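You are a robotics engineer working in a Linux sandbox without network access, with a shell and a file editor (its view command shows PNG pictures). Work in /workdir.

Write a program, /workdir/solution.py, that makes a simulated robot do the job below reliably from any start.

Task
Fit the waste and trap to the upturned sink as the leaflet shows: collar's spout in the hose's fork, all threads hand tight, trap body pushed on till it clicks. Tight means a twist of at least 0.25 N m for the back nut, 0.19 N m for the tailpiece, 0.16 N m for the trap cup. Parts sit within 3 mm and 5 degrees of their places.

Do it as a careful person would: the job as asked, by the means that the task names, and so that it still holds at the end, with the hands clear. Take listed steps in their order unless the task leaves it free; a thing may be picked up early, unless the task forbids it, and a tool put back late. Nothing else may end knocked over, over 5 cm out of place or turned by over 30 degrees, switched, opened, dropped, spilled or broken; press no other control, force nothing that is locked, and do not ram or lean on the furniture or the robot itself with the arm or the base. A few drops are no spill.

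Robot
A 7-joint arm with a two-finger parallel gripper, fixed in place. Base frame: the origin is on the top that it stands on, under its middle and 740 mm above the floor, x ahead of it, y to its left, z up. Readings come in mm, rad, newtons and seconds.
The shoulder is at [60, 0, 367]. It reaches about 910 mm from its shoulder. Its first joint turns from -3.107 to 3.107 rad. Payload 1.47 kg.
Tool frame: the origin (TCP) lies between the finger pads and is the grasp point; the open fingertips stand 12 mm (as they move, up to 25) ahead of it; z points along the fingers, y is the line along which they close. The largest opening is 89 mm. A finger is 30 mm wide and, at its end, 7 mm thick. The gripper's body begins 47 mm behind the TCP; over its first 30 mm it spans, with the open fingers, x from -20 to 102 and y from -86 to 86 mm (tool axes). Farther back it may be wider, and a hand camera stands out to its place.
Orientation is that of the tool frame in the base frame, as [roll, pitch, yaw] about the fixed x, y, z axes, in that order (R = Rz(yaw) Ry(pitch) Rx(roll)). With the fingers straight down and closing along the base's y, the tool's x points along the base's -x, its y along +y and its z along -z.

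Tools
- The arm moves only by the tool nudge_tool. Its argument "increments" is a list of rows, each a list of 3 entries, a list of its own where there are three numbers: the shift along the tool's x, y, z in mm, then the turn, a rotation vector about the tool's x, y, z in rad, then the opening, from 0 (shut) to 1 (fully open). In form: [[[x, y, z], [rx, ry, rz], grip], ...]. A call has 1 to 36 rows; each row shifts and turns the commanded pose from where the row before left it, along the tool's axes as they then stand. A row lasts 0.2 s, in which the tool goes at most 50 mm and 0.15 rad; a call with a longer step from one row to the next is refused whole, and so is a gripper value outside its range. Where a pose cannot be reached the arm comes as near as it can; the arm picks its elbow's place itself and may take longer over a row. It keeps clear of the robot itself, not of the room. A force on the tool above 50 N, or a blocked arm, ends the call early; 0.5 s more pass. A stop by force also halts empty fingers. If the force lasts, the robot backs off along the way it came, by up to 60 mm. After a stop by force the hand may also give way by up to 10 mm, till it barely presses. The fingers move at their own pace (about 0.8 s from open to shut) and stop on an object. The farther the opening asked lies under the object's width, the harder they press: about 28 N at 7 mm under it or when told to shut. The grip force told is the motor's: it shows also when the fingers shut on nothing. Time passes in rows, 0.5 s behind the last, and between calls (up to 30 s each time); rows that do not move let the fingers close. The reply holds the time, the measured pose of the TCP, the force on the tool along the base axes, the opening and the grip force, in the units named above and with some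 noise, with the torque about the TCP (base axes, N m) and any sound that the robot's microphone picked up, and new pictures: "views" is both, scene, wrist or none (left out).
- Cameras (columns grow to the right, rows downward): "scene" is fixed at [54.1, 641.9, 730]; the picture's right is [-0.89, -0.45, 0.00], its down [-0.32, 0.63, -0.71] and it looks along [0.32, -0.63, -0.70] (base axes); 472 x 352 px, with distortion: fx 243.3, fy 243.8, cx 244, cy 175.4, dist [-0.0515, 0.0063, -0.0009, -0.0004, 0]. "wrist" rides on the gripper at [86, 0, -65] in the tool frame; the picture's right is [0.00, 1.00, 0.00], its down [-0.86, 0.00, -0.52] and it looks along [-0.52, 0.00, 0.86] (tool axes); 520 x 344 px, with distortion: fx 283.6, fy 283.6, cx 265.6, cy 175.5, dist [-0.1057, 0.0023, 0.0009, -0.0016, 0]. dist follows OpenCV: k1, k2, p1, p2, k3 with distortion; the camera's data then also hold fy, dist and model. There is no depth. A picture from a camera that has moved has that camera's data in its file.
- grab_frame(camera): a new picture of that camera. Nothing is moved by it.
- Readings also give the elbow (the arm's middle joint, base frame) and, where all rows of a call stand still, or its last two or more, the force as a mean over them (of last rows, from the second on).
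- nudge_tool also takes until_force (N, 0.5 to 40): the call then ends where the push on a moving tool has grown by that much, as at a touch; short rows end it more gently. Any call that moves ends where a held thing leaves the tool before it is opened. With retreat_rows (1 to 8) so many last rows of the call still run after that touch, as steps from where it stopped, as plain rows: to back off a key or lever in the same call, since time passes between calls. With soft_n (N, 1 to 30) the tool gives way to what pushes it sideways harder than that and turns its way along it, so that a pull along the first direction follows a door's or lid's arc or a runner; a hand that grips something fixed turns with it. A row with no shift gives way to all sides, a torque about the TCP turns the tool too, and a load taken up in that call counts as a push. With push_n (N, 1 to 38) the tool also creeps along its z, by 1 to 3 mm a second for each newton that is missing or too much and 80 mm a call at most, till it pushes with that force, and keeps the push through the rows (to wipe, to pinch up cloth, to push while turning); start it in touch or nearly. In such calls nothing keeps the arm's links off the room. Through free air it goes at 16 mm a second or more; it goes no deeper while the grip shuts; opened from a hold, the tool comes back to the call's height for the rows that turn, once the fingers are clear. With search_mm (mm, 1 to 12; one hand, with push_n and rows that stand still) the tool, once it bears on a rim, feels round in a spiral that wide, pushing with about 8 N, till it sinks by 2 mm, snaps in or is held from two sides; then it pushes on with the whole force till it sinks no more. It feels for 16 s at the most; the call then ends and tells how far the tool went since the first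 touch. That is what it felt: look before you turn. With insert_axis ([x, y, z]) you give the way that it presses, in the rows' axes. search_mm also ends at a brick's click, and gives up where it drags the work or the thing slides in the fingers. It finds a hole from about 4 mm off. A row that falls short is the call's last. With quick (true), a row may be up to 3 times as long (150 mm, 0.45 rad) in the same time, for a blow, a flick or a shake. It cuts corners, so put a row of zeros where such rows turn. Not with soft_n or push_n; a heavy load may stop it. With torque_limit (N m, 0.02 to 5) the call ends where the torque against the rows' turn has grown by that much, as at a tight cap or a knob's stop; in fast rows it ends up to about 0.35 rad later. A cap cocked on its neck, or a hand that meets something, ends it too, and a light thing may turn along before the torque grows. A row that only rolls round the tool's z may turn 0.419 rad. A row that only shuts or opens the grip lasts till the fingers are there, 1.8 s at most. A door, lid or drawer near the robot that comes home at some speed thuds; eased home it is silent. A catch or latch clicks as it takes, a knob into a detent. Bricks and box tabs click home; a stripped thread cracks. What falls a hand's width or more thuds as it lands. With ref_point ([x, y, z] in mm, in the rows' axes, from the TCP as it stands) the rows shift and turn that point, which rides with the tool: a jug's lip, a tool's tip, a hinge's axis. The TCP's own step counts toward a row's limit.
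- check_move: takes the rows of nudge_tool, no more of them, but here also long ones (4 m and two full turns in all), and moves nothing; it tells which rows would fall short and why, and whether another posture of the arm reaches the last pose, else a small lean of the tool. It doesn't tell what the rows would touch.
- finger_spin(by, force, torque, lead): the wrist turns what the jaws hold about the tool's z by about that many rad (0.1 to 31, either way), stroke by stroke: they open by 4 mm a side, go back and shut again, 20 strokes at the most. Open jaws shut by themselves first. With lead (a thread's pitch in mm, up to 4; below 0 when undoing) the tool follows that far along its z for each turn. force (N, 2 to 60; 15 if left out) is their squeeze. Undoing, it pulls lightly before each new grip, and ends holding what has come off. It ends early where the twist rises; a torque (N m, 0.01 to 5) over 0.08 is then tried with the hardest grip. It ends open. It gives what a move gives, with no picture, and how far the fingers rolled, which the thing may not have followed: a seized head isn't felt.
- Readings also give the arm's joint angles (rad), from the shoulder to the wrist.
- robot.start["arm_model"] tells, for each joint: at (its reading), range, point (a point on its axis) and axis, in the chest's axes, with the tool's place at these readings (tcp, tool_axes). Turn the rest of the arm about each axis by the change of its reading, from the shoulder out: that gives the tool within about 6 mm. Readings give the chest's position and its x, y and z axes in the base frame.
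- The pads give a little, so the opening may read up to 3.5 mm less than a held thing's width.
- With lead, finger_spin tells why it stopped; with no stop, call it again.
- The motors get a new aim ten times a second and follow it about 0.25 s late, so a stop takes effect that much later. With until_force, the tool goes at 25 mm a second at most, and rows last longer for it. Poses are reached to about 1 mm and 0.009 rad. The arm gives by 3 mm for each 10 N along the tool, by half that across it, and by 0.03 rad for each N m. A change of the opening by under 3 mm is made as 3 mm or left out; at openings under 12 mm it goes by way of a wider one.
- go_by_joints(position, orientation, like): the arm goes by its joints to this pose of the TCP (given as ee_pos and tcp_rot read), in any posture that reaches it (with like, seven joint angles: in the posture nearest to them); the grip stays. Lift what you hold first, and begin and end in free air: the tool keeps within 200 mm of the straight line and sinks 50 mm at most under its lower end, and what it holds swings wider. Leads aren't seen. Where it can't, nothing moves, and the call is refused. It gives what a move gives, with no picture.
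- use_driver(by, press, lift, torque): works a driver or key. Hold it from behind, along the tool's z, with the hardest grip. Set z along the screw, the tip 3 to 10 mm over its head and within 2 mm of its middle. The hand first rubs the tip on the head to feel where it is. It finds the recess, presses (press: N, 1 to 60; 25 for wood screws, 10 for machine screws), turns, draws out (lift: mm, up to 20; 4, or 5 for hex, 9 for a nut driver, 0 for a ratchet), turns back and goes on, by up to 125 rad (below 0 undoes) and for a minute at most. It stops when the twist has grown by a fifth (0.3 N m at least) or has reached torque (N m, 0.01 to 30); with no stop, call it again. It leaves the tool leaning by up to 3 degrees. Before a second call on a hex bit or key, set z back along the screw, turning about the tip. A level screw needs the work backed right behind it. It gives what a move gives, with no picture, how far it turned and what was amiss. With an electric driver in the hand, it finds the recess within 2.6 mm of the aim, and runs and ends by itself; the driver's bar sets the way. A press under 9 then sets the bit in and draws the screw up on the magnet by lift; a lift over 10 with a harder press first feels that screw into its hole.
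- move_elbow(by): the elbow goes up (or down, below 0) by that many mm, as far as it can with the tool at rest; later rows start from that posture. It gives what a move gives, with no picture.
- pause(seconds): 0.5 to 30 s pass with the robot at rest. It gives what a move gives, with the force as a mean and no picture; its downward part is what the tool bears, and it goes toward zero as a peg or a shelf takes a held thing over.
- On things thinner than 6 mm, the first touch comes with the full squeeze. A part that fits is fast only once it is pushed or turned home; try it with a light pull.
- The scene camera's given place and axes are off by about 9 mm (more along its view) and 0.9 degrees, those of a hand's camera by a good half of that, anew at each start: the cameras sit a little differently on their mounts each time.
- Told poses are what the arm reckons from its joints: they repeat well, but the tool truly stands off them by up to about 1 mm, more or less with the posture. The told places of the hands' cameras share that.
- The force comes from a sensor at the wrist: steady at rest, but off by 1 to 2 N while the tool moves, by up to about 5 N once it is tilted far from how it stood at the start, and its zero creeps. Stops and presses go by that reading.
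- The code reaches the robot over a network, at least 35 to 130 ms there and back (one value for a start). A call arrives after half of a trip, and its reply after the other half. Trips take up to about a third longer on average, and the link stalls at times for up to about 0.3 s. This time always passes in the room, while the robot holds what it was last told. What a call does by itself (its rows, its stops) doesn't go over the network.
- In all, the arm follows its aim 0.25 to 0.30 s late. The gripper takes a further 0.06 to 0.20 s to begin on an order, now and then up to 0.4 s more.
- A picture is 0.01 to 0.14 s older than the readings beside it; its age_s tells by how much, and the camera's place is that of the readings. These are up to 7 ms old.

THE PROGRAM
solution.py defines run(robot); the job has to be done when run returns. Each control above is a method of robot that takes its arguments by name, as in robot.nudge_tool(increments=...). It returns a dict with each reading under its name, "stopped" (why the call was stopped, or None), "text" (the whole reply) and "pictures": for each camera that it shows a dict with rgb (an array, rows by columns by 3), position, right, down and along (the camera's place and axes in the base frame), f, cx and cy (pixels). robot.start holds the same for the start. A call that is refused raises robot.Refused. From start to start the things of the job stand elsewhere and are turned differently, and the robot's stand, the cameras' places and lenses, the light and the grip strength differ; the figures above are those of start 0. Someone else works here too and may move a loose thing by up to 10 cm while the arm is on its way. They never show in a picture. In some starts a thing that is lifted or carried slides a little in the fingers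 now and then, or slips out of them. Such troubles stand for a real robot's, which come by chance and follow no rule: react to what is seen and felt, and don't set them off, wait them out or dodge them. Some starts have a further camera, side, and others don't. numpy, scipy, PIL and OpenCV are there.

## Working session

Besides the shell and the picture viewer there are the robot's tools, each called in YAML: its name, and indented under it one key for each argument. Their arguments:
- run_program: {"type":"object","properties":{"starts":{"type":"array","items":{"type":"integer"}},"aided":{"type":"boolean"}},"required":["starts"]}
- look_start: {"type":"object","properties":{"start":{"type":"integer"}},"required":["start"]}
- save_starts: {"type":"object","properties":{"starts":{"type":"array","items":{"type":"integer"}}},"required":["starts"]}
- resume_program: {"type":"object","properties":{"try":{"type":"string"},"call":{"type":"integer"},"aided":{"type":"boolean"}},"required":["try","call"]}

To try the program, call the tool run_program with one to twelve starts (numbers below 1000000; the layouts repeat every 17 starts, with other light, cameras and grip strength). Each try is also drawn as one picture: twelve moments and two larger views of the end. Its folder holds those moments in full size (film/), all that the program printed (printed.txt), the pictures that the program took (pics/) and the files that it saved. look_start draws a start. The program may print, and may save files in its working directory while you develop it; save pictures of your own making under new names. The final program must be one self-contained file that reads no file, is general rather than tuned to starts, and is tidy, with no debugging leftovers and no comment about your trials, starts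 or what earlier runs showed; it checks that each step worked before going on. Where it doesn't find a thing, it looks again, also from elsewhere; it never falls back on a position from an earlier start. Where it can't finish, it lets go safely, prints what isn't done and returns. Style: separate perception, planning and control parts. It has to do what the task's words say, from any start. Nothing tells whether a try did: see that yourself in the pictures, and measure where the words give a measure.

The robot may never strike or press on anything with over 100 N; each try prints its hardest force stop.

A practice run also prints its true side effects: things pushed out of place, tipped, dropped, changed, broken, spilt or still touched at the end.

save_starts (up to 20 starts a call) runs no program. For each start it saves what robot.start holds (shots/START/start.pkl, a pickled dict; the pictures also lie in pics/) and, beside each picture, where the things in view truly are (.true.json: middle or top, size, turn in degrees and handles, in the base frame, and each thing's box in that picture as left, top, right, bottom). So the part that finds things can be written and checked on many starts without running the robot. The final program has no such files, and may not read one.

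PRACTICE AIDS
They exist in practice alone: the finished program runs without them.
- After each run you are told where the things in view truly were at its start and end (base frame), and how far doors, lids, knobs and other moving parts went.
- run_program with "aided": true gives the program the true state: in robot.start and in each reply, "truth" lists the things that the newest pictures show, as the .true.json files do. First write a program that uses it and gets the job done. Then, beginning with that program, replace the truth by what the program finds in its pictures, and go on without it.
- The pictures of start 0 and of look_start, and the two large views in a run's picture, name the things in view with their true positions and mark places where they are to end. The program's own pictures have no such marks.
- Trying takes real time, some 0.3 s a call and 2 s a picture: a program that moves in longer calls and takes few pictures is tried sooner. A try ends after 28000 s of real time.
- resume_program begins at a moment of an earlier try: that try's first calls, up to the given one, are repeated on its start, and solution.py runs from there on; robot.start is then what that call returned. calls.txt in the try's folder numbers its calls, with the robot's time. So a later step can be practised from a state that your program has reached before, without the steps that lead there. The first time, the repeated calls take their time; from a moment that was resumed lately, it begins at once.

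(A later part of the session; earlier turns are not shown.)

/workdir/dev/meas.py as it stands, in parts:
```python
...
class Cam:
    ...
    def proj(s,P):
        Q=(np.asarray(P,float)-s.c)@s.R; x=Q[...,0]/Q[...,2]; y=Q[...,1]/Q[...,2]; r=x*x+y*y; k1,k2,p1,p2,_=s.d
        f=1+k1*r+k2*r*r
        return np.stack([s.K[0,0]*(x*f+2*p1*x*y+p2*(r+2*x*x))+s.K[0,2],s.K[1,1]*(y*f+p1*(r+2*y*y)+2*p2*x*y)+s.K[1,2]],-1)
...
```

```bash
cd /workdir && cat dev/fitdim.py; cat solution.py | tail -60; cat up.py dev/pics.py
```

```text
from meas import *
import sys
Z=np.array([0,0,1.]);X=np.array([1.,0,0])
def calib(V,x0):
    """sink-based hand-eye for a data set"""
    C=[Cam(v['pic']) for v in V if v['name'] in('sink','waste')]
    x=np.r_[np.zeros(6),x0]
    def feats(x):
        o=np.r_[x[6:8],0]; a=np.radians(x[8]); U=np.array([np.cos(a),np.sin(a),0]);W=np.array([-np.sin(a),np.cos(a),0])
        P=[];T=[];S=[]
        t=np.linspace(0,2*np.pi,40,endpoint=False); n=np.outer(np.cos(t),U)+np.outer(np.sin(t),W)
        P.append(o+Z*197.3+16.85*n);T.append(n);S.append(np.ones(40))
        for (u0,u1,v0,v1),z,sg in (((-135.15,-64.85,-55.15,55.15),133,1),):
            s=np.linspace(.1,.9,10)
            for uu,n in((u0,-U),(u1,U)): P.append(o+Z*z+U*uu+np.outer(v0+(v1-v0)*s,W));T.append(np.tile(n,(10,1)));S.append(np.full(10,sg))
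            for vv,n in((v0,-W),(v1,W)): P.append(o+Z*z+W*vv+np.outer(u0+(u1-u0)*s,U));T.append(np.tile(n,(10,1)));S.append(np.full(10,sg))
        return np.vstack(P),np.vstack(T),np.concatenate(S)
    for rng in (14,8,5,3,2,2):
        P,N,S=feats(x); obs=[]
        for c in C:
            c.set(x[:6]); u=c.proj(P); t=c.proj(P+np.cross([0,0,1],N)*.1)-u; t/=np.linalg.norm(t,axis=1)[:,None]
            n=np.c_[t[:,1],-t[:,0]]; n*=np.sign(((c.proj(P+N*.1)-u)*n).sum(1))[:,None]
            s=np.arange(-rng-1,rng+1.01,.25); q=u[:,None]+s[None,:,None]*n[:,None]
            I=map_coordinates(cv2.GaussianBlur(c.g,(0,0),.7),[q[...,1],q[...,0]],order=1); D=(I[:,4:]-I[:,:-4])*S[:,None]; sm=s[2:-2]
            k=D.argmax(1); w=np.clip(D-0.5*D.max(1)[:,None],0,None)*(np.abs(sm[None]-sm[k][:,None])<2); off=(w*sm).sum(1)/(w.sum(1)+1e-9)
            ok=(D.max(1)>10)&(u[:,0]>5)&(u[:,0]<515)&(u[:,1]>5)&(u[:,1]<339)&(np.abs(off)<rng)&((u[:,1]<225)|(np.abs(u[:,0]-265)<110))
            obs.append((ok,u+off[:,None]*n,n))
        def res(x):
            P,_,_=feats(x); r=[x[:6]*.15]
            for c,(ok,q,n) in zip(C,obs):
                c.set(x[:6]); r.append(((c.proj(P[ok])-q[ok])*n[ok]).sum(1))
            return np.concatenate(r)
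        x=least_squares(res,x,loss='cauchy',f_scale=rng/5).x
    print('calib',x,np.median(np.abs(res(x)))); return x[:6]
def tube(ri,ro,h0,h1,o=(0,0,0),a=Z,rims=1): return (np.array(o,float),np.array(a,float),ri,ro,h0,h1,rims)
def blocked(tubes,c,P,m=0.5):
    d=P-c; L=np.linalg.norm(d,axis=1); d=d/L[:,None]; out=np.zeros(len(P),bool)
    for o,a,ri,ro,h0,h1,_ in tubes:
        e=c-o; ea=e@a; da=d@a; da=np.where(abs(da)<1e-9,1e-9,da)
        t0=(h0+m*_-ea)/da;t1=(h1-m*_-ea)/da; lo=np.minimum(t0,t1);hi=np.minimum(np.maximum(t0,t1),L)
        A=1-da*da+1e-12;B=d@e-ea*da;Cc=e@e-ea*ea; tm=-B/A; r2=Cc-B*B/A
        h=np.sqrt(np.maximum((ro-m)**2-r2,0)/A); lo=np.maximum(lo,tm-h);hi=np.minimum(hi,tm+h)
        g=np.sqrt(np.maximum((ri+m)**2-r2,0)/A)*(ri>0)
        out|=(hi>lo)&((lo<tm-g)|(hi>tm+g))
    return out
def contour(tubes,c):
    P=[];T=[]
    for o,a,ri,ro,h0,h1,rims in tubes:
        u=np.cross(a,[0,1,0]);u/=np.linalg.norm(u);v=np.cross(a,u)
        t=np.linspace(0,2*np.pi,48,endpoint=False); n=np.outer(np.cos(t),u)+np.outer(np.sin(t),v)
        if rims:
          for r in (ri,ro):
            if r>0:
                for h in (h0,h1): P.append(o+a*h+r*n);T.append(np.cross(a,n))
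        e=c-o; e-=a*(e@a); D=np.linalg.norm(e); e/=D; w=np.cross(a,e); k=min(ro/D,1)
        hs=h0+(h1-h0)*(np.linspace(.1,.9,10) if rims else np.array([.3,.7]))
        for s in(-1,1): P.append(o+np.outer(hs,a)+ro*(k*e+s*np.sqrt(1-k*k)*w));T.append(np.tile(a,(len(hs),1)))
    return np.vstack(P),np.vstack(T)
def fit(name,mk,d0,sets,rngs=(4,3,2,1.5,1.5),fixed=()):
    # sets: list of (cams,R0,t0)
    keys=[k for k in d0 if k not in fixed]; x=np.r_[[d0[k] for k in keys],np.zeros(6*len(sets))]; x0=x.copy()
    def un(x):
        d=dict(d0); d.update(zip(keys,x)); ps=[]
        for i,(cams,R0,t0) in enumerate(sets):
            y=x[len(keys)+6*i:][:6]; ps.append((Rot.from_rotvec(y[3:]/30).as_matrix()@R0,t0+y[:3]))
        return mk(**d),ps
    for rng in rngs:
        tubes,ps=un(x); obs=[]
        for (cams,_,_),(R,t) in zip(sets,ps):
            for c in cams:
                cl=R.T@(c.c-t); P,T=contour(tubes,cl); vis=~blocked(tubes,cl,P)
                u=c.proj(P@R.T+t); tt=c.proj((P+.1*T)@R.T+t)-u; tt/=np.linalg.norm(tt,axis=1)[:,None]; n=np.c_[tt[:,1],-tt[:,0]]
                s=np.arange(-rng-1,rng+1.01,.25); q=u[:,None]+s[None,:,None]*n[:,None]
                im=cv2.GaussianBlur(c.pic['rgb'].astype(np.float32),(0,0),.8)
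                I=np.stack([map_coordinates(im[...,k],[q[...,1],q[...,0]],order=1) for k in range(3)],-1)
                D=np.linalg.norm(I[:,4:]-I[:,:-4],axis=2); sm=s[2:-2]; k=D.argmax(1)
                w=np.clip(D-0.7*D.max(1)[:,None],0,None)*(np.abs(sm[None]-sm[k][:,None])<1.5); off=(w*sm).sum(1)/(w.sum(1)+1e-9)
                ok=vis&(D.max(1)>8)&(k>0)&(k<len(sm)-1)
                obs.append((ok,u+off[:,None]*n,n,vis))
        def res(x):
            tubes,ps=un(x); r=[(x-x0)*.3]; j=0
            for (cams,_,_),(R,t) in zip(sets,ps):
                for c in cams:
                    ok,q,n,_=obs[j]; j+=1
                    P,_=contour(tubes,R.T@(c.c-t)); r.append(((c.proj(P[ok]@R.T+t)-q[ok])*n[ok]).sum(1))
            return np.concatenate(r)
        x=least_squares(res,x,loss='cauchy',f_scale=max(.5,rng/4),max_nfev=15,bounds=(x0-7,x0+7)).x
    tubes,ps=un(x)
    print(name,{k:round(float(v),1) for k,v in zip(keys,x)},'res %.2f'%np.median(np.abs(res(x))),[(t.round(1),R[:,2].round(3),R[:,0].round(3)) for R,t in ps])
    ims=[];j=0
    for (cams,_,_),(R,t) in zip(sets,ps):
        for c in cams:
            P,_=contour(tubes,R.T@(c.c-t)); u=c.proj(P[obs[j][3]]@R.T+t); j+=1
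            m=(u.min(0)+u.max(0))/2; h=(u.max(0)-u.min(0)).max()/2+8; S=250/h
            im=cv2.warpAffine(c.pic['rgb'][...,::-1],np.array([[-S,0,250+S*m[0]],[0,-S,250+S*m[1]]]),(500,500),flags=cv2.INTER_CUBIC)
            for p in 250-(u-m)*S: cv2.circle(im,tuple(map(int,np.round(p))),1,(0,255,0),-1)
            ims.append(im)
    return ims
def save(ims,fn,cols=4):
    while len(ims)%cols: ims.append(ims[0]*0)
    cv2.imwrite(fn,np.vstack([np.hstack(ims[i:i+cols]) for i in range(0,len(ims),cols)]))
def Rz(d): return Rot.from_euler('z',d,degrees=True).as_matrix()
    if a.p[2]<z-5: a.move(np.r_[a.p[:2],z])
    a.goj(p,R,like=canon(p,R).tolist())
def exact(a,p,R):
    a.move(p,R)
def lower(a,dz,f,step=3,**k):
    n=int(np.ceil(abs(dz)/step)); v=a.R.T@np.array([0,0,-dz/n])
    a.last=a.r.nudge_tool(increments=[[v.tolist(),[0,0,0],a.g]]*n,until_force=f,views='none',**k)
W=np.array([339.6,260.2])
def pick(a,name,c,yaw,w0,w1,zt,n=(0,0,1),wd=58):
    # c: point on the axis at fingertip level
    n=unit(n); over(a,c[:2],yaw); grip(a,w0)
    z=-n; y=unit(np.cross(z,down(yaw)[:,0])); R=np.c_[np.cross(y,z),y,z]
    p=np.array(c)+n*(tip(wd)+zt)
    a.move(p+n*70,R); a.move(p,R); grip(a,w1); st(a,name+' grip'); a.move(p+[0,0,80],R); st(a,'lift'); a.snap(); tr(a,name)
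def st(a,tag,extra=True):
    L=a.last; t=L['text'].split('\n')
    keep=[l for l in t if not l.startswith(('clock','ee_pos','tcp_rot','ft_force','torque:','width','gripper_force','joint','elbow','chest'))]
    s='|'.join(keep).replace('the force on the tool changed by as much as was asked; the commanded pose now lies on the row\'s line, as far along as the tool got','TOUCH')
    print(tag,np.round(a.p,1),'F',L['ft_force'],'T',L['torque'],'w',L['width'],L['gripper_force'],s)
def tr(a,name):
    for cam in ('wrist','scene'):
      for t in a.r.grab_frame(camera=cam)['truth']:
        if t['name']==name: print('   truth',name,t['centre'],t['yaw'],t['tilt']); return
def spin(a,name,tq,by=12,n=4,force=15):
    for i in range(n):
        a.last=a.r.finger_spin(by=by,force=force,torque=tq,lead=3); st(a,'spin'); tr(a,name); a.g=a.last['width']/89
        if 'stopped:' in a.last['text']: break
def pick2(a,name,p,yaw,w0,zover=250):
    over(a,p[:2],yaw,z=zover); grip(a,w0); R=down(yaw)
    a.move(np.array(p)+[0,0,60],R); a.move(p,R); grip(a,0); st(a,name+' grip'); a.move(np.array(p)+[0,0,90],R); st(a,'lift'); tr(a,name)
def carry(a,xy,yaw,z):
    a.move(np.r_[a.p[:2]*0.9,z]); over(a,xy,yaw,z)
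def curve(a,name,step,n):
    grip(a,0); out=[]
    def tz(k=3):
        v=[]
        for i in range(k):
            a.last=a.r.nudge_tool(increments=[[[0,0,0],[0,0,0],0]],views='none'); v.append(a.last['torque'][2])
        return np.mean(v)
    def yaw():
        T={t['name']:t['yaw'] for t in a.r.grab_frame(camera='scene')['truth']}
        return [T.get(k) for k in name]
    print('t0 %.3f'%tz(),yaw(),a.last['joint angles'][6])
    for i in range(n):
        a.last=a.r.nudge_tool(increments=[[[0,0,step/2*3/6.28],[0,0,step/2],0]]*2,views='none'); h=[l for l in a.last['text'].split('\n') if 'heard' in l]
        print('%.0f T %.3f'%(np.degrees(step*(i+1)),tz()),yaw(),h)
def wind(a,j7):
    d=j7-a.last['joint angles'][6]; n=int(np.ceil(abs(d)/.4))
    a.last=a.r.nudge_tool(increments=[[[0,0,0],[0,0,d/n],a.g]]*n,views='none')
def run(robot):
    a=Arm(robot); out=[]
    S=robot.start['pictures']['scene']; C=S['position']
    def shot(cam): out.append(dict(pic=a.snap(cam),p=a.p,R=a.R,w=a.last['width'],q=a.last['joint angles'],cam=cam))
    for eye,t in (([560,-50,480],[200,400,650]),([500,-150,420],[0,250,700]),([620,120,420],C)):
        al=unit(np.array(t)-eye); p,R=look_pose(eye,al,[0,0,1],0)
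        q=canon(p,R); a.goj(p,R,like=q.tolist()); shot('wrist')
    c=C+S['along']*330; c[2]=290
    for yaw,w in ((0,89),(90,89),(90,20),(160,58)):
        p=np.array([430,230,290.]); R=down(yaw); a.goj(p,R,like=canon(p,R).tolist()); grip(a,w); shot('scene'); shot('wrist')
    pickle.dump(out,open('views.pkl','wb'))
import sys,cv2
# up.py in out scale [x0 y0 x1 y1]
im=cv2.imread(sys.argv[1]); s=float(sys.argv[3])
if len(sys.argv)>4:
    x0,y0,x1,y1=map(int,sys.argv[4:8]); im=im[y0:y1,x0:x1]
cv2.imwrite(sys.argv[2],cv2.resize(im,None,fx=s,fy=s,interpolation=cv2.INTER_CUBIC))
import sys,glob,cv2,numpy as np
# pics.py run cols scale [indices]  -> v/a.png of wrist pictures
run=glob.glob(f'/workdir/runs/{sys.argv[1]}*')[0]; cols=int(sys.argv[2]); s=float(sys.argv[3])
fs=sorted(glob.glob(run+'/pics/*wrist.png'))
idx=eval(sys.argv[4]) if len(sys.argv)>4 else range(1,len(fs))
crop=eval(sys.argv[5]) if len(sys.argv)>5 else None
ims=[]
for i in idx:
    im=cv2.imread(fs[i])
    if crop: im=im[crop[1]:crop[3],crop[0]:crop[2]]
    im=cv2.resize(im,None,fx=s,fy=s,interpolation=cv2.INTER_CUBIC if s>1 else cv2.INTER_AREA); cv2.putText(im,fs[i].split('/')[-1][:3],(5,20),0,.6,(0,255,0),2); ims.append(im)
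while len(ims)%cols: ims.append(ims[0]*0)
cv2.imwrite('/workdir/v/a.png',np.vstack([np.hstack(ims[i:i+cols]) for i in range(0,len(ims),cols)])); print(len(fs))
```

View /workdir/start0/pics/000_scene.png

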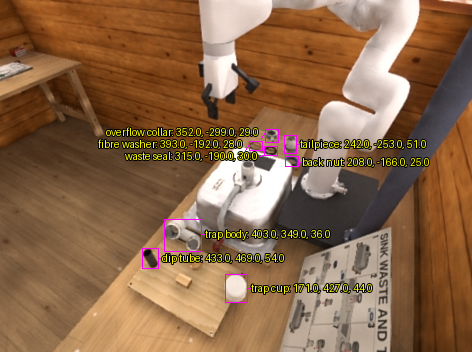

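```bash
cd /workdir && ls shots/0 shots/0/pics v | head -80; cat dev/sheet.py; python3 -c "
import json,glob
for f in glob.glob('shots/0/pics/*true.json'): print(f); print(open(f).read()[:3000])"
```

```text
shots/0:
pics
start.pkl

shots/0/pics:
000_scene.json
000_scene.png
000_scene.true.json
000_wrist.json
000_wrist.png
000_wrist.true.json

v:
a.png
b.png
c.png
d.png
m0.png
m1.png
m2.png
import pickle,cv2,numpy as np
def sheet(pics,fn,crop,s,cols,labels=None):
    ims=[]
    for i,p in enumerate(pics):
        im=p['rgb'][::-1,::-1,::-1]
        h,w=im.shape[:2]; cx,cy=w-1-266,h-1-176
        im=im[max(0,cy-crop[1]):cy+crop[1],max(0,cx-crop[0]):cx+crop[0]]
        im=cv2.resize(im,None,fx=s,fy=s,interpolation=cv2.INTER_CUBIC); cv2.putText(im,str(labels[i] if labels else i),(5,25),0,.8,(0,255,0),2); ims.append(im)
    while len(ims)%cols: ims.append(ims[0]*0)
    cv2.imwrite(fn,np.vstack([np.hstack(ims[i:i+cols]) for i in range(0,len(ims),cols)]))
shots/0/pics/000_wrist.true.json
{"time_s": 0.0, "things": [{"name": "waste seal", "centre": [315.0, -190.0, 30.0], "size": [58.0, 58.0, 8.0], "yaw": 90.0, "tilt": 0, "foot_top_z": [26.0, 34.0], "box": [29, 10, 75, 60]}, {"name": "overflow collar", "centre": [352.0, -299.0, 29.0], "size": [85.0, 58.0, 22.0], "yaw": 120.0, "tilt": 0, "foot_top_z": [18.0, 40.0], "box": [-17, 47, 20, 95]}, {"name": "fibre washer", "centre": [393.0, -192.0, 28.0], "size": [58.0, 58.0, 4.0], "yaw": 93.0, "tilt": 0, "foot_top_z": [26.0, 30.0], "box": [46, 68, 86, 109]}, {"name": "dip tube", "centre": [433.0, 469.0, 54.0], "size": [26.0, 26.0, 72.0], "yaw": -92.0, "tilt": 0, "foot_top_z": [18.0, 90.0], "box": [477, 106, 522, 140]}, {"name": "back nut", "centre": [208.0, -166.0, 25.0], "size": [57.0, 57.0, 14.0], "yaw": 30.0, "tilt": 0, "foot_top_z":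 [18.0, 32.0]}, {"name": "tailpiece", "centre": [242.0, -253.0, 51.0], "size": [55.0, 55.0, 66.0], "yaw": 87.0, "tilt": 0, "foot_top_z": [18.0, 84.0], "box": [-5, -9, 26, 15]}, {"name": "trap body", "centre": [403.0, 349.0, 36.0], "size": [128.0, 58.0, 84.0], "yaw": -173.0, "tilt": 49, "foot_top_z": [-32.0, 104.0], "box": [392, 41, 464, 140]}, {"name": "trap cup", "centre": [171.0, 427.0, 44.0], "size": [59.0, 59.0, 51.0], "yaw": -123.0, "tilt": 0, "foot_top_z": [18.0, 69.0]}]}
shots/0/pics/000_scene.true.json
{"time_s": 0.0, "things": [{"name": "waste seal", "centre": [315.0, -190.0, 30.0], "size": [58.0, 58.0, 8.0], "yaw": 90.0, "tilt": 0, "foot_top_z": [26.0, 34.0], "box": [264, 146, 277, 155]}, {"name": "overflow collar", "centre": [352.0, -299.0, 29.0], "size": [85.0, 58.0, 22.0], "yaw": 120.0, "tilt": 0, "foot_top_z": [18.0, 40.0], "box": [265, 129, 278, 142]}, {"name": "fibre washer", "centre": [393.0, -192.0, 28.0], "size": [58.0, 58.0, 4.0], "yaw": 93.0, "tilt": 0, "foot_top_z": [26.0, 30.0], "box": [249, 141, 262, 150]}, {"name": "dip tube", "centre": [433.0, 469.0, 54.0], "size": [26.0, 26.0, 72.0], "yaw": -92.0, "tilt": 0, "foot_top_z": [18.0, 90.0], "box": [142, 248, 158, 268]}, {"name": "back nut", "centre": [208.0, -166.0, 25.0], "size": [57.0, 57.0, 14.0], "yaw": 30.0, "tilt": 0, "foot_top_z": [18.0, 32.0], "box": [285, 156, 298, 166]}, {"name": "tailpiece", "centre": [242.0, -253.0, 51.0], "size": [55.0, 55.0, 66.0], "yaw": 87.0, "tilt": 0, "foot_top_z": [18.0, 84.0], "box": [284, 135, 296, 153]}, {"name": "trap body", "centre": [403.0, 349.0, 36.0], "size": [128.0, 58.0, 84.0], "yaw": -173.0, "tilt": 49, "foot_top_z": [-32.0, 104.0], "box": [164, 219, 201, 251]}, {"name": "trap cup", "centre": [171.0, 427.0, 44.0], "size": [59.0, 59.0, 51.0], "yaw": -123.0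, "tilt": 0, "foot_top_z": [18.0, 69.0], "box": [225, 274, 247, 302]}]}
```

```bash
cd /workdir && python3 -c "
import json,glob,pickle,numpy as np
for s in range(17):
    T={}
    for c in ('scene','wrist'):
        for t in json.load(open(f'shots/{s}/pics/000_{c}.true.json'))['things']: T[t['name']]=t
    S=pickle.load(open(f'shots/{s}/start.pkl','rb'))
    print(s,S['ee_pos'],np.round(S['pictures']['scene']['position']), ' | '.join('%s %d,%d,%d y%d t%d'%(k.split()[-1][:4],*T[k]['centre'],T[k]['yaw'],T[k]['tilt']) for k in sorted(T)))
"; python3 -c "
import cv2,numpy as np
ims=[cv2.imread(f'/workdir/shots/{s}/pics/000_scene.png') for s in range(17)]
for i,m in enumerate(ims): cv2.putText(m,str(i),(5,25),0,.8,(0,255,0),2)
ims.append(ims[0]*0)
cv2.imwrite('/workdir/v/a.png',np.vstack([np.hstack(ims[i:i+3]) for i in range(0,9,3)]))
cv2.imwrite('/workdir/v/b.png',np.vstack([np.hstack(ims[i:i+3]) for i in range(9,18,3)]))
"
```

```text
0 [375.8, 109.4, 381.7] [ 54. 642. 730.] nut 208,-166,25 y30 t0 | tube 433,469,54 y-92 t0 | wash 393,-192,28 y93 t0 | coll 352,-299,29 y120 t0 | tail 242,-253,51 y87 t0 | body 403,349,36 y-173 t49 | cup 171,427,44 y-123 t0 | seal 315,-190,30 y90 t0
1 [390.8, 21.6, 472.9] [397. 643. 729.] nut 263,-51,25 y8 t0 | tube 468,564,54 y96 t0 | wash 451,-43,28 y93 t0 | coll 500,-169,29 y-116 t0 | tail 389,-215,33 y1 t0 | body 365,595,60 y90 t0 | cup 257,633,44 y97 t0 | seal 344,-81,27 y93 t10
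2 [376.5, 107.9, 448.6] [398. 493. 729.] nut 162,-198,25 y117 t0 | tube 514,193,36 y168 t0 | wash 294,-350,28 y45 t0 | coll 192,-379,29 y-73 t0 | tail 125,-294,51 y47 t0 | body 719,-4,35 y-34 t91 | cup 572,302,34 y72 t21 | seal 230,-286,30 y45 t0
3 [329.7, -205.1, 448.5] [225. 494. 729.] nut 267,-162,25 y28 t0 | tube 403,541,54 y-176 t0 | wash 443,-181,25 y91 t10 | coll 419,-331,11 y-110 t0 | tail 272,-317,41 y-42 t23 | body 453,422,42 y-80 t84 | cup 298,509,44 y170 t0 | seal 366,-178,27 y88 t11
4 [414.3, -106.4, 385.4] [  56. -497.  728.] nut 32,-293,25 y67 t0 | tube 637,-69,26 y109 t66 | wash 227,-429,28 y43 t0 | coll 179,-521,29 y-167 t0 | tail 49,-441,51 y-142 t0 | body 503,213,35 y-145 t90 | cup 669,60,44 y-92 t0 | seal 143,-359,27 y40 t11
5 [334.2, 294.6, 433.1] [ 54. 643. 729.] nut 270,-151,25 y98 t0 | tube 270,401,36 y112 t0 | wash 458,-172,26 y97 t12 | coll 421,-256,29 y-3 t0 | tail 274,-269,51 y-22 t0 | body 329,554,43 y-103 t90 | cup 494,529,44 y-54 t0 | seal 354,-141,30 y89 t0
6 [317.6, -246.2, 467.8] [ 58. 645. 731.] nut 314,-318,7 y-159 t0 | tube 434,387,36 y-88 t0 | wash 443,-142,28 y88 t0 | coll 481,-305,21 y76 t14 | tail 223,-73,41 y-14 t23 | body 470,609,35 y68 t90 | cup 237,498,44 y-69 t0 | seal 362,-176,27 y86 t11
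7 [328.0, 326.6, 439.0] [ 56. 497. 728.] nut 274,-111,25 y-7 t0 | tube 469,385,32 y-15 t93 | wash 455,-140,28 y90 t0 | coll 479,-249,29 y172 t0 | tail 229,-307,41 y-3 t25 | body 351,542,60 y-110 t0 | cup 233,545,44 y-163 t0 | seal 365,-140,30 y90 t0
8 [373.2, -10.7, 476.1] [ 58. 500. 729.] nut 265,101,25 y72 t0 | tube 423,699,54 y-90 t0 | wash 455,60,28 y90 t0 | coll 397,-110,11 y22 t0 | tail 292,-78,51 y146 t0 | body 448,626,41 y2 t90 | cup 210,608,34 y-156 t21 | seal 355,47,27 y88 t11
9 [411.9, -151.7, 407.2] [404. 492. 731.] nut 160,-339,25 y136 t0 | tube 554,136,36 y90 t0 | wash 294,-350,28 y45 t0 | coll 230,-395,29 y133 t0 | tail 109,-424,33 y68 t0 | body 679,163,60 y45 t0 | cup 735,73,44 y68 t0 | seal 230,-286,30 y45 t0
10 [361.6, -51.1, 466.8] [ 227. -644.  730.] nut 242,-125,25 y168 t0 | tube 763,-17,36 y-41 t0 | wash 361,-293,28 y48 t0 | coll 232,-280,29 y-149 t0 | tail 156,-173,51 y-118 t0 | body 707,127,43 y-34 t88 | cup 810,223,44 y-103 t0 | seal 301,-216,30 y45 t0
11 [220.5, -298.8, 448.9] [ 396. -496.  728.] nut 290,-105,25 y-28 t0 | tube 774,156,54 y-147 t0 | wash 352,-287,28 y45 t16 | coll 216,-292,29 y88 t0 | tail 454,-310,41 y127 t22 | body 749,233,60 y45 t0 | cup 610,229,44 y-105 t0 | seal 301,-216,30 y45 t0
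12 [407.3, -232.4, 484.7] [ 221. -493.  728.] nut -5,-280,25 y-43 t0 | tube 729,-459,54 y61 t0 | wash 60,-455,28 y0 t0 | coll -37,-433,29 y8 t0 | tail -115,-295,33 y-31 t0 | body 714,-298,43 y19 t90 | cup 658,-449,44 y-103 t0 | seal 60,-365,30 y0 t0
13 [340.9, -190.5, 430.4] [400. 643. 729.] nut 383,-268,7 y-48 t0 | tube 311,429,36 y139 t0 | wash 455,-90,28 y90 t0 | coll 482,-276,11 y-58 t0 | tail 203,-303,24 y160 t98 | body 406,637,43 y15 t90 | cup 434,522,44 y41 t0 | seal 276,-133,22 y79 t0
14 [440.3, 36.3, 400.5] [ 56. 644. 568.] nut 211,123,25 y91 t0 | tube 143,628,36 y-8 t0 | wash 396,95,24 y92 t9 | coll 385,-18,29 y-58 t0 | tail 194,27,51 y56 t0 | body 229,693,43 y-2 t90 | cup 428,641,44 y138 t0 | seal 320,96,30 y91 t12
15 [297.9, 118.4, 475.1] [397. 495. 728.] nut 227,-147,19 y-117 t26 | tube 276,351,26 y-8 t66 | wash 443,-203,25 y87 t11 | coll 388,-314,29 y-112 t0 | tail 281,-282,51 y-116 t0 | body 407,491,43 y-54 t90 | cup 227,350,34 y109 t23 | seal 365,-190,30 y90 t0
16 [307.4, 90.5, 453.4] [ 59. 648. 731.] nut 319,-285,7 y-44 t0 | tube 522,442,36 y102 t0 | wash 449,-123,26 y91 t12 | coll 522,-251,11 y71 t0 | tail 428,-274,33 y-106 t0 | body 526,575,33 y-121 t85 | cup 264,510,44 y-48 t0 | seal 296,-107,22 y101 t0
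```

View /workdir/v/a.png

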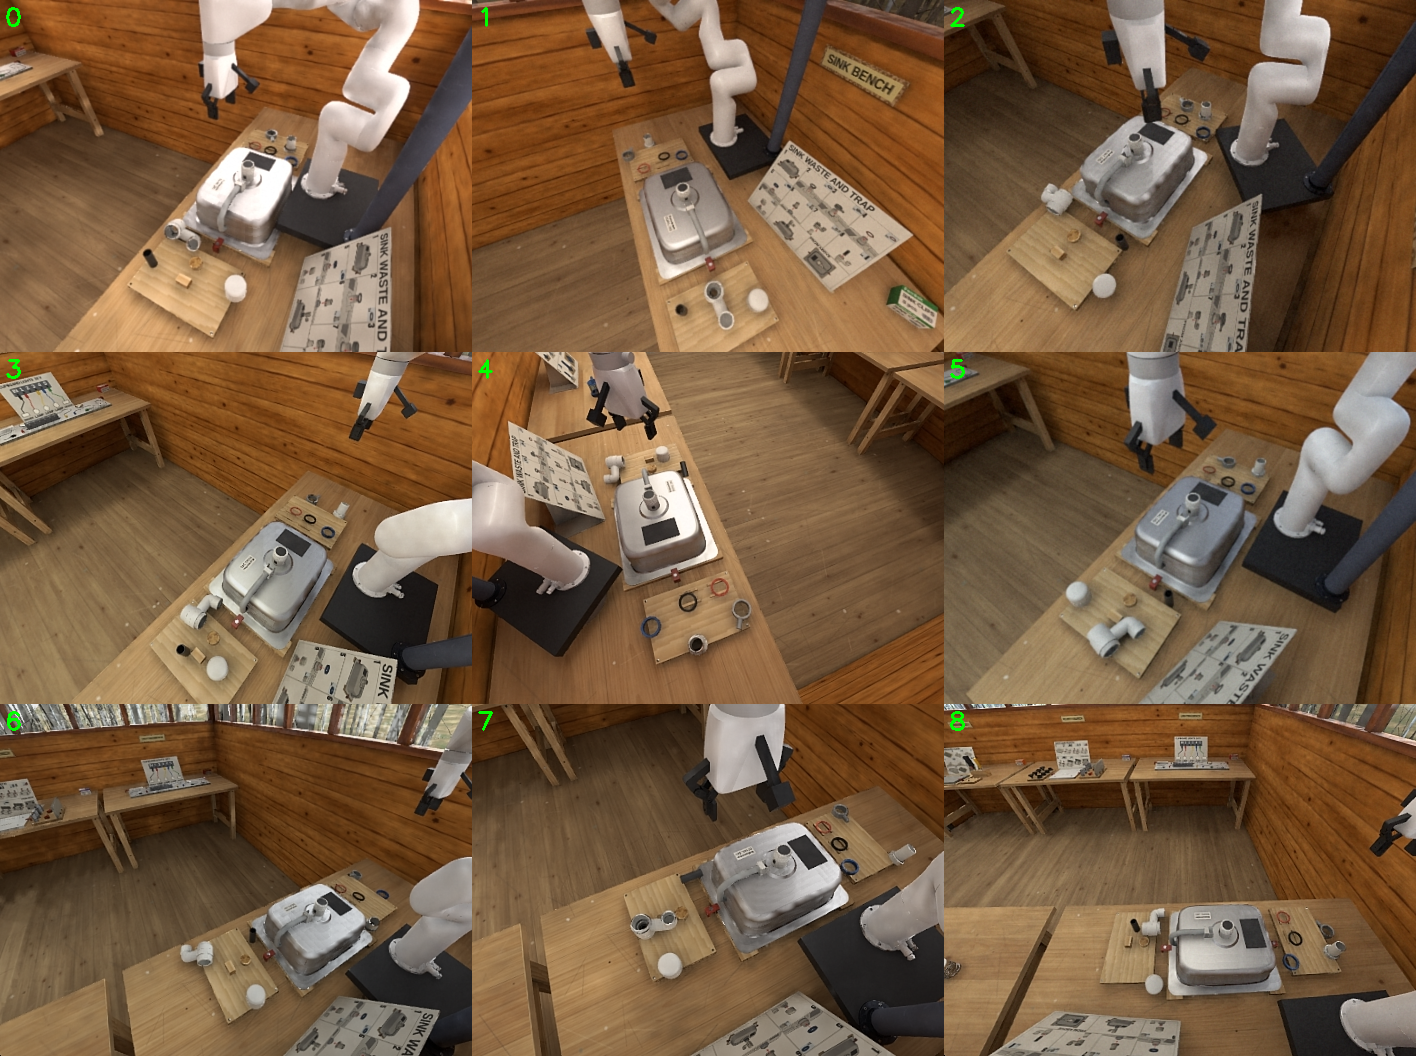

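View /workdir/v/b.png

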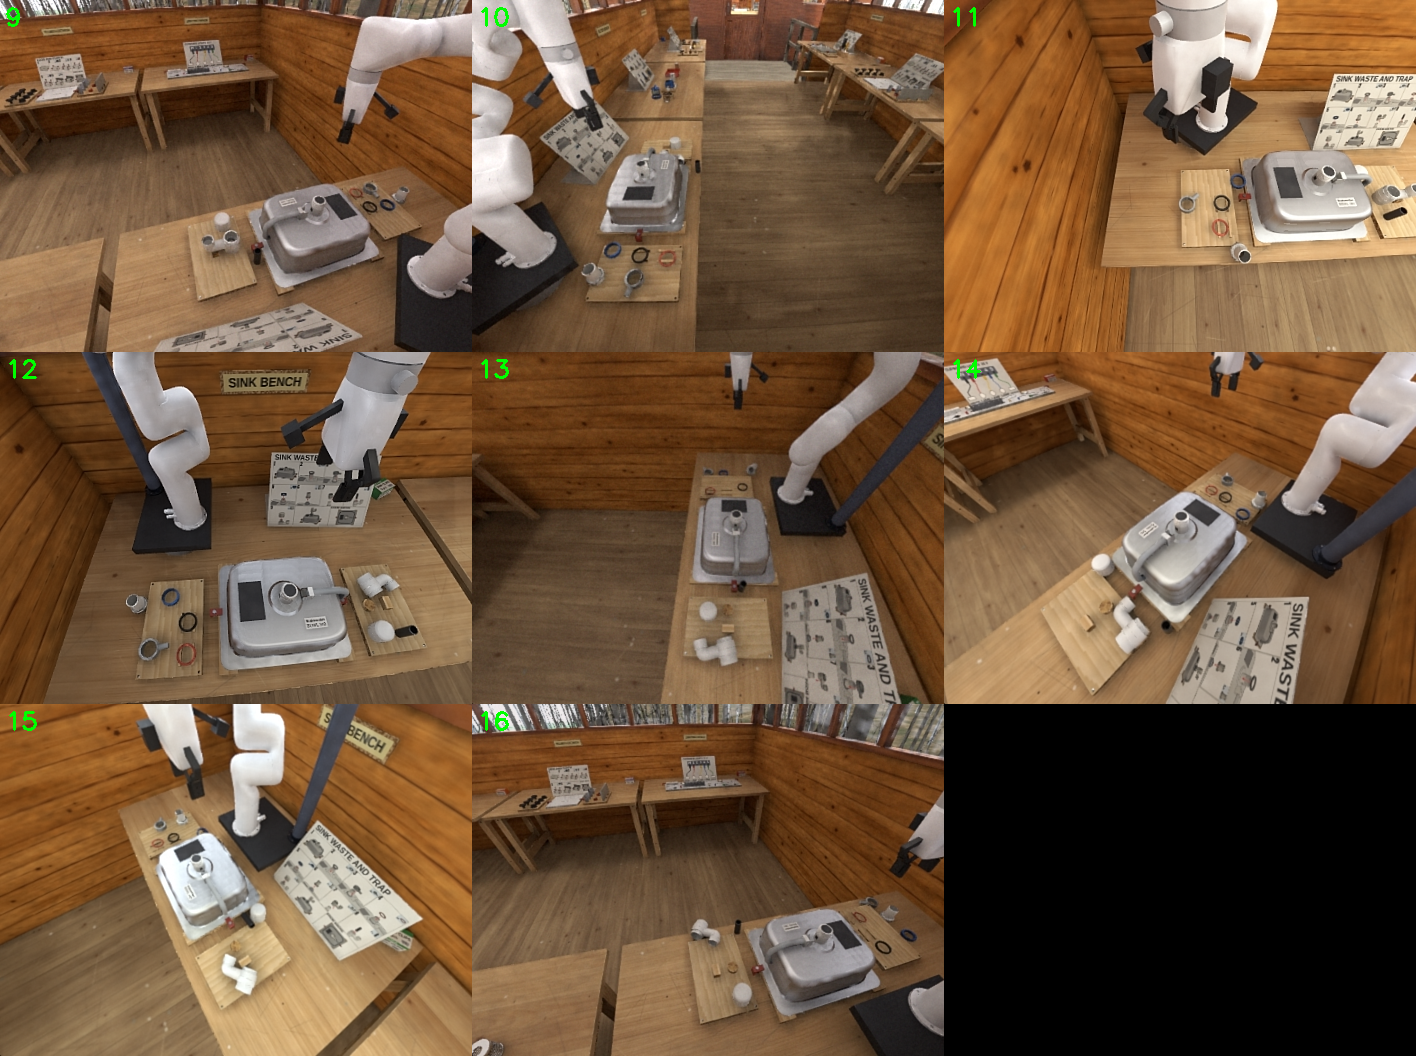

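```bash
mkdir -p /workdir/src && cd /workdir && cat > src/a_geometry.py <<'EOF'
"""Fits the waste fittings and the bottle trap to an upturned sink.

Lengths are in mm, angles in rad, poses are 4 x 4 matrices in the base frame.
The file has five parts: geometry, perception, planning, control, and the job.
"""
from collections import namedtuple
from dataclasses import dataclass

import cv2
import numpy as np
from scipy import ndimage
from scipy.optimize import least_squares
from scipy.spatial.transform import Rotation

# ======================================================================================
# Geometry: poses, and the shapes of the parts, the bench and the hand
# ======================================================================================

X, Y, Z = np.eye(3)


def unit(v):
    v = np.asarray(v, float)
    return v / (np.linalg.norm(v, axis=-1, keepdims=True) + 1e-12)


def make_pose(rotation=np.eye(3), position=(0, 0, 0)):
    pose = np.eye(4)
    pose[:3, :3], pose[:3, 3] = rotation, position
    return pose


def shift(offset):
    return make_pose(position=offset)


def turn(rotvec):
    return make_pose(cv2.Rodrigues(np.asarray(rotvec, float))[0])


def inverse(pose):
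    return np.linalg.inv(pose)


def apply(pose, points):
    """Points under one pose, or (with a leading axis added) under each of a stack of poses."""
    moved = np.asarray(points, float) @ np.swapaxes(pose[..., :3, :3], -1, -2)
    return moved + (pose[:3, 3] if pose.ndim == 2 else pose[:, None, :3, 3])


def rotvec_of(pose):
    return Rotation.from_matrix(pose[..., :3, :3]).as_rotvec()


def angle_between(a, b):
    return np.arccos(np.clip(np.sum(unit(a) * unit(b), axis=-1), -1, 1))


def swing(a, b):
    """The least rotation that takes direction a to direction b."""
    axis = np.cross(a, b)
    if np.linalg.norm(axis) < 1e-9:
        axis = np.cross(a, X if abs(a[0]) < 0.9 else Y)
    return turn(unit(axis) * angle_between(a, b))


def circle(count):
    angles = np.linspace(0, 2 * np.pi, count, endpoint=False)
    return np.c_[np.cos(angles), np.sin(angles), np.zeros(count)]


EOF
cat > dev/m5.py <<'EOF'
import sys; sys.path.insert(0,'/workdir/dev')
from meas import *
import glob
def maps(rgb):
    f=cv2.GaussianBlur(rgb.astype(np.float32),(0,0),.8)+6
    L=np.log(f.mean(2)); warm=np.log(f[...,0]/f[...,2])
    return L,warm
def find(pic,mm=4):
    c=Cam(pic); xs=np.arange(-250,950,mm); ys=np.arange(-850,850,mm)
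    G=np.stack(np.meshgrid(xs,ys),-1); P=np.concatenate([G,np.full(G.shape[:2]+(1,),133.)],-1)
    u=c.proj(P).astype(np.float32); Q=(P-c.c)@c.R; ok=(Q[...,2]>0)&(np.hypot(Q[...,0],Q[...,1])<1.5*Q[...,2])
    L,warm=maps(pic['rgb']); h,w=L.shape
    ok&=(u[...,0]>=0)&(u[...,0]<w-1)&(u[...,1]>=0)&(u[...,1]<h-1)
    neutral=np.clip((0.45-warm)/0.25,0,1); ref=np.percentile(L,95)
    bright=np.clip((L-ref+1.2)/0.6,0,1)
    steel=cv2.remap(neutral*bright,u[...,0],u[...,1],1)*ok; dark=cv2.remap(neutral*(1-bright),u[...,0],u[...,1],1)*ok
    k=np.arange(-60,61)*mm; gx,gy=np.meshgrid(k,k); best=[]
    for yaw in np.radians(np.arange(0,360,5)):
        U=gx*np.cos(yaw)+gy*np.sin(yaw); V=-gx*np.sin(yaw)+gy*np.cos(yaw)
        pad=(abs(U+100)<35)&(abs(V)<55); top=(abs(U)<150)&(abs(V)<120)&~pad&(np.hypot(U,V)>45); rim=(abs(U+100)<52)&(abs(V)<75)&~pad
        out=(abs(U)<205)&(abs(V)<175)&~((abs(U)<165)&(abs(V)<135))
        n=lambda m:(m/m.sum()).astype(np.float32)
        s=cv2.filter2D(steel.astype(np.float32),-1,n(top)+n(rim)-n(pad)-.5*n(out),borderType=cv2.BORDER_CONSTANT)+cv2.filter2D(dark.astype(np.float32),-1,n(pad)-n(rim),borderType=cv2.BORDER_CONSTANT)
        i=np.unravel_index(s.argmax(),s.shape); best.append((s[i],xs[i[1]],ys[i[0]],np.degrees(yaw)))
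    best.sort(reverse=True); b=best[0]
    o=[q for q in best if np.hypot(q[1]-b[1],q[2]-b[2])>100][:1]
    return np.round(b,2),np.round(o,2)
for s in sorted(map(int,[d.split('/')[-1] for d in glob.glob('/workdir/shots/*')]),key=lambda s:(s%17,s)):
    S=pickle.load(open(f'/workdir/shots/{s}/start.pkl','rb')); print(s%17,s,*find(S['pictures']['scene']))
EOF
time python3 dev/m5.py
```

```text
0 0 [  1.82 310.   118.    90.  ] [[  1.24 222.    70.   325.  ]]
1 1 [  2.13 350.   266.    90.  ] [[  1.42 346.    70.   270.  ]]
1 18 [  1.98 326.   250.    90.  ] [[  1.43 326.    50.   270.  ]]
1 35 [  1.95 338.   242.    90.  ] [[   1.41  278.   -674.    195.  ]]
1 52 [  2.35 342.   262.    90.  ] [[  1.72 342.    62.   270.  ]]
1 69 [  2. 322. 262.  90.] [[  1.38 322.    66.   270.  ]]
2 2 [  1.91 426.   -54.    50.  ] [[   1.36  362.   -698.    190.  ]]
3 3 [  2.39 342.   166.    90.  ] [[  1.76 342.   -34.   270.  ]]
4 4 [   2.45  366.   -118.     45.  ] [[   1.9  234.  -262.   230. ]]
5 5 [  2.18 330.   182.    90.  ] [[  1.7 330.  -18.  270. ]]
6 6 [  2.29 342.   150.    90.  ] [[  1.66 342.   -46.   270.  ]]
7 7 [  2.27 346.   158.    90.  ] [[  1.66 346.   -42.   270.  ]]
7 24 [  2.37 362.   158.    90.  ] [[  1.75 362.   -42.   270.  ]]
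7 41 [  2.16 346.   158.    90.  ] [[  1.51 342.   -38.   270.  ]]
7 58 [  2.24 358.   134.    90.  ] [[  1.51 358.   -66.   270.  ]]
8 8 [  2.11 330.   366.    90.  ] [[  1.45 330.   166.   270.  ]]
9 9 [  2.23 414.   -50.    45.  ] [[   1.63  266.   -186.    220.  ]]
9 26 [  2.45 434.   -74.    45.  ] [[   1.84  294.   -214.    225.  ]]
9 43 [  2.04 442.   -66.    45.  ] [[   1.42  302.   -206.    225.  ]]
9 60 [  2.03 434.   -46.    45.  ] [[   1.38  294.   -186.    225.  ]]
9 77 [  2.12 414.   -38.    45.  ] [[   1.58  270.   -174.    220.  ]]
10 10 [  2.52 502.    26.    45.  ] [[   2.11  370.   -122.    230.  ]]
11 11 [  2.13 490.    26.    45.  ] [[   1.88 -134.    418.     90.  ]]
11 28 [  2.43 498.     6.    45.  ] [[   1.85  358.   -134.    225.  ]]
11 45 [  2.07 502.    22.    45.  ] [[   1.51  354.   -114.    220.  ]]
12 12 [   2.56  354.   -338.      0.  ] [[   2.01  154.   -338.    180.  ]]
13 13 [  2.16 346.   206.    90.  ] [[  1.49 346.     6.   270.  ]]
14 14 [  2.01 286.   422.    90.  ] [[  1.42 286.   226.   270.  ]]
15 15 [  2. 334.  74.  90.] [[   1.53  334.   -126.    270.  ]]
16 16 [  2.02 342.   226.    90.  ] [[  1.41 342.    26.   270.  ]]
real	0m29.584s
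user	0m29.234s
sys	0m0.388s
```

```bash
cd /workdir && cat > dev/m6.py <<'EOF'
import sys; sys.path.insert(0,'/workdir/dev')
from meas import *
SK={0:(290,110,90),1:(340,260,90),2:(430,-56,45),4:(366,-118,45),12:(360,-340,0),13:(340,210,90),14:(280,420,90),7:(350,160,90),11:(502,18,45),10:(502,18,45),8:(340,360,90),15:(340,80,90)}
def box(im,c,lo,hi,T,col,S):
    import itertools
    C=np.array(list(itertools.product(*zip(lo,hi))),float)
    for i in range(8):
        for j in range(i):
            if (C[i]!=C[j]).sum()==1:
                P=np.linspace(C[i],C[j],20)@T[0].T+T[1]; Q=(P-c.c)@c.R; ok=(Q[:,2]>0)&(np.hypot(Q[:,0],Q[:,1])<1.6*Q[:,2])
                if ok.sum()>1: cv2.polylines(im,[np.round((c.proj(P[ok])+.5)*S-.5).astype(np.int32)],False,col,1)
ims=[]
for s in eval(sys.argv[1]):
    pic=pickle.load(open(f'/workdir/shots/{s}/start.pkl','rb'))['pictures']['scene']; c=Cam(pic); S=2
    im=cv2.resize(pic['rgb'][...,::-1],None,fx=S,fy=S,interpolation=cv2.INTER_CUBIC); im=(255*(im/255.)**.7).astype(np.uint8)
    I=(np.eye(3),np.zeros(3)); x,y,a=SK[s%17]; T=(Rot.from_euler('z',a,degrees=True).as_matrix(),np.array([x,y,0]))
    box(im,c,(-190,-130,60),(130,130,100),I,(0,255,0),S)
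    for sy in(-1,1): box(im,c,(-150,sy*100,100),(-149,sy*100+1,900),I,(0,255,255),S)
    box(im,c,(30,310,0),(430,470,270),T,(255,0,0),S)
    box(im,c,(-700,-210,0),(800,600,1),T,(255,255,0),S)
    ims.append(im)
cv2.imwrite('/workdir/v/a.png',np.vstack([np.hstack(ims[i:i+2]) for i in range(0,len(ims),2)]))
EOF
python3 dev/m6.py "[2,12,1,4]"
```

```text
(no output)
```

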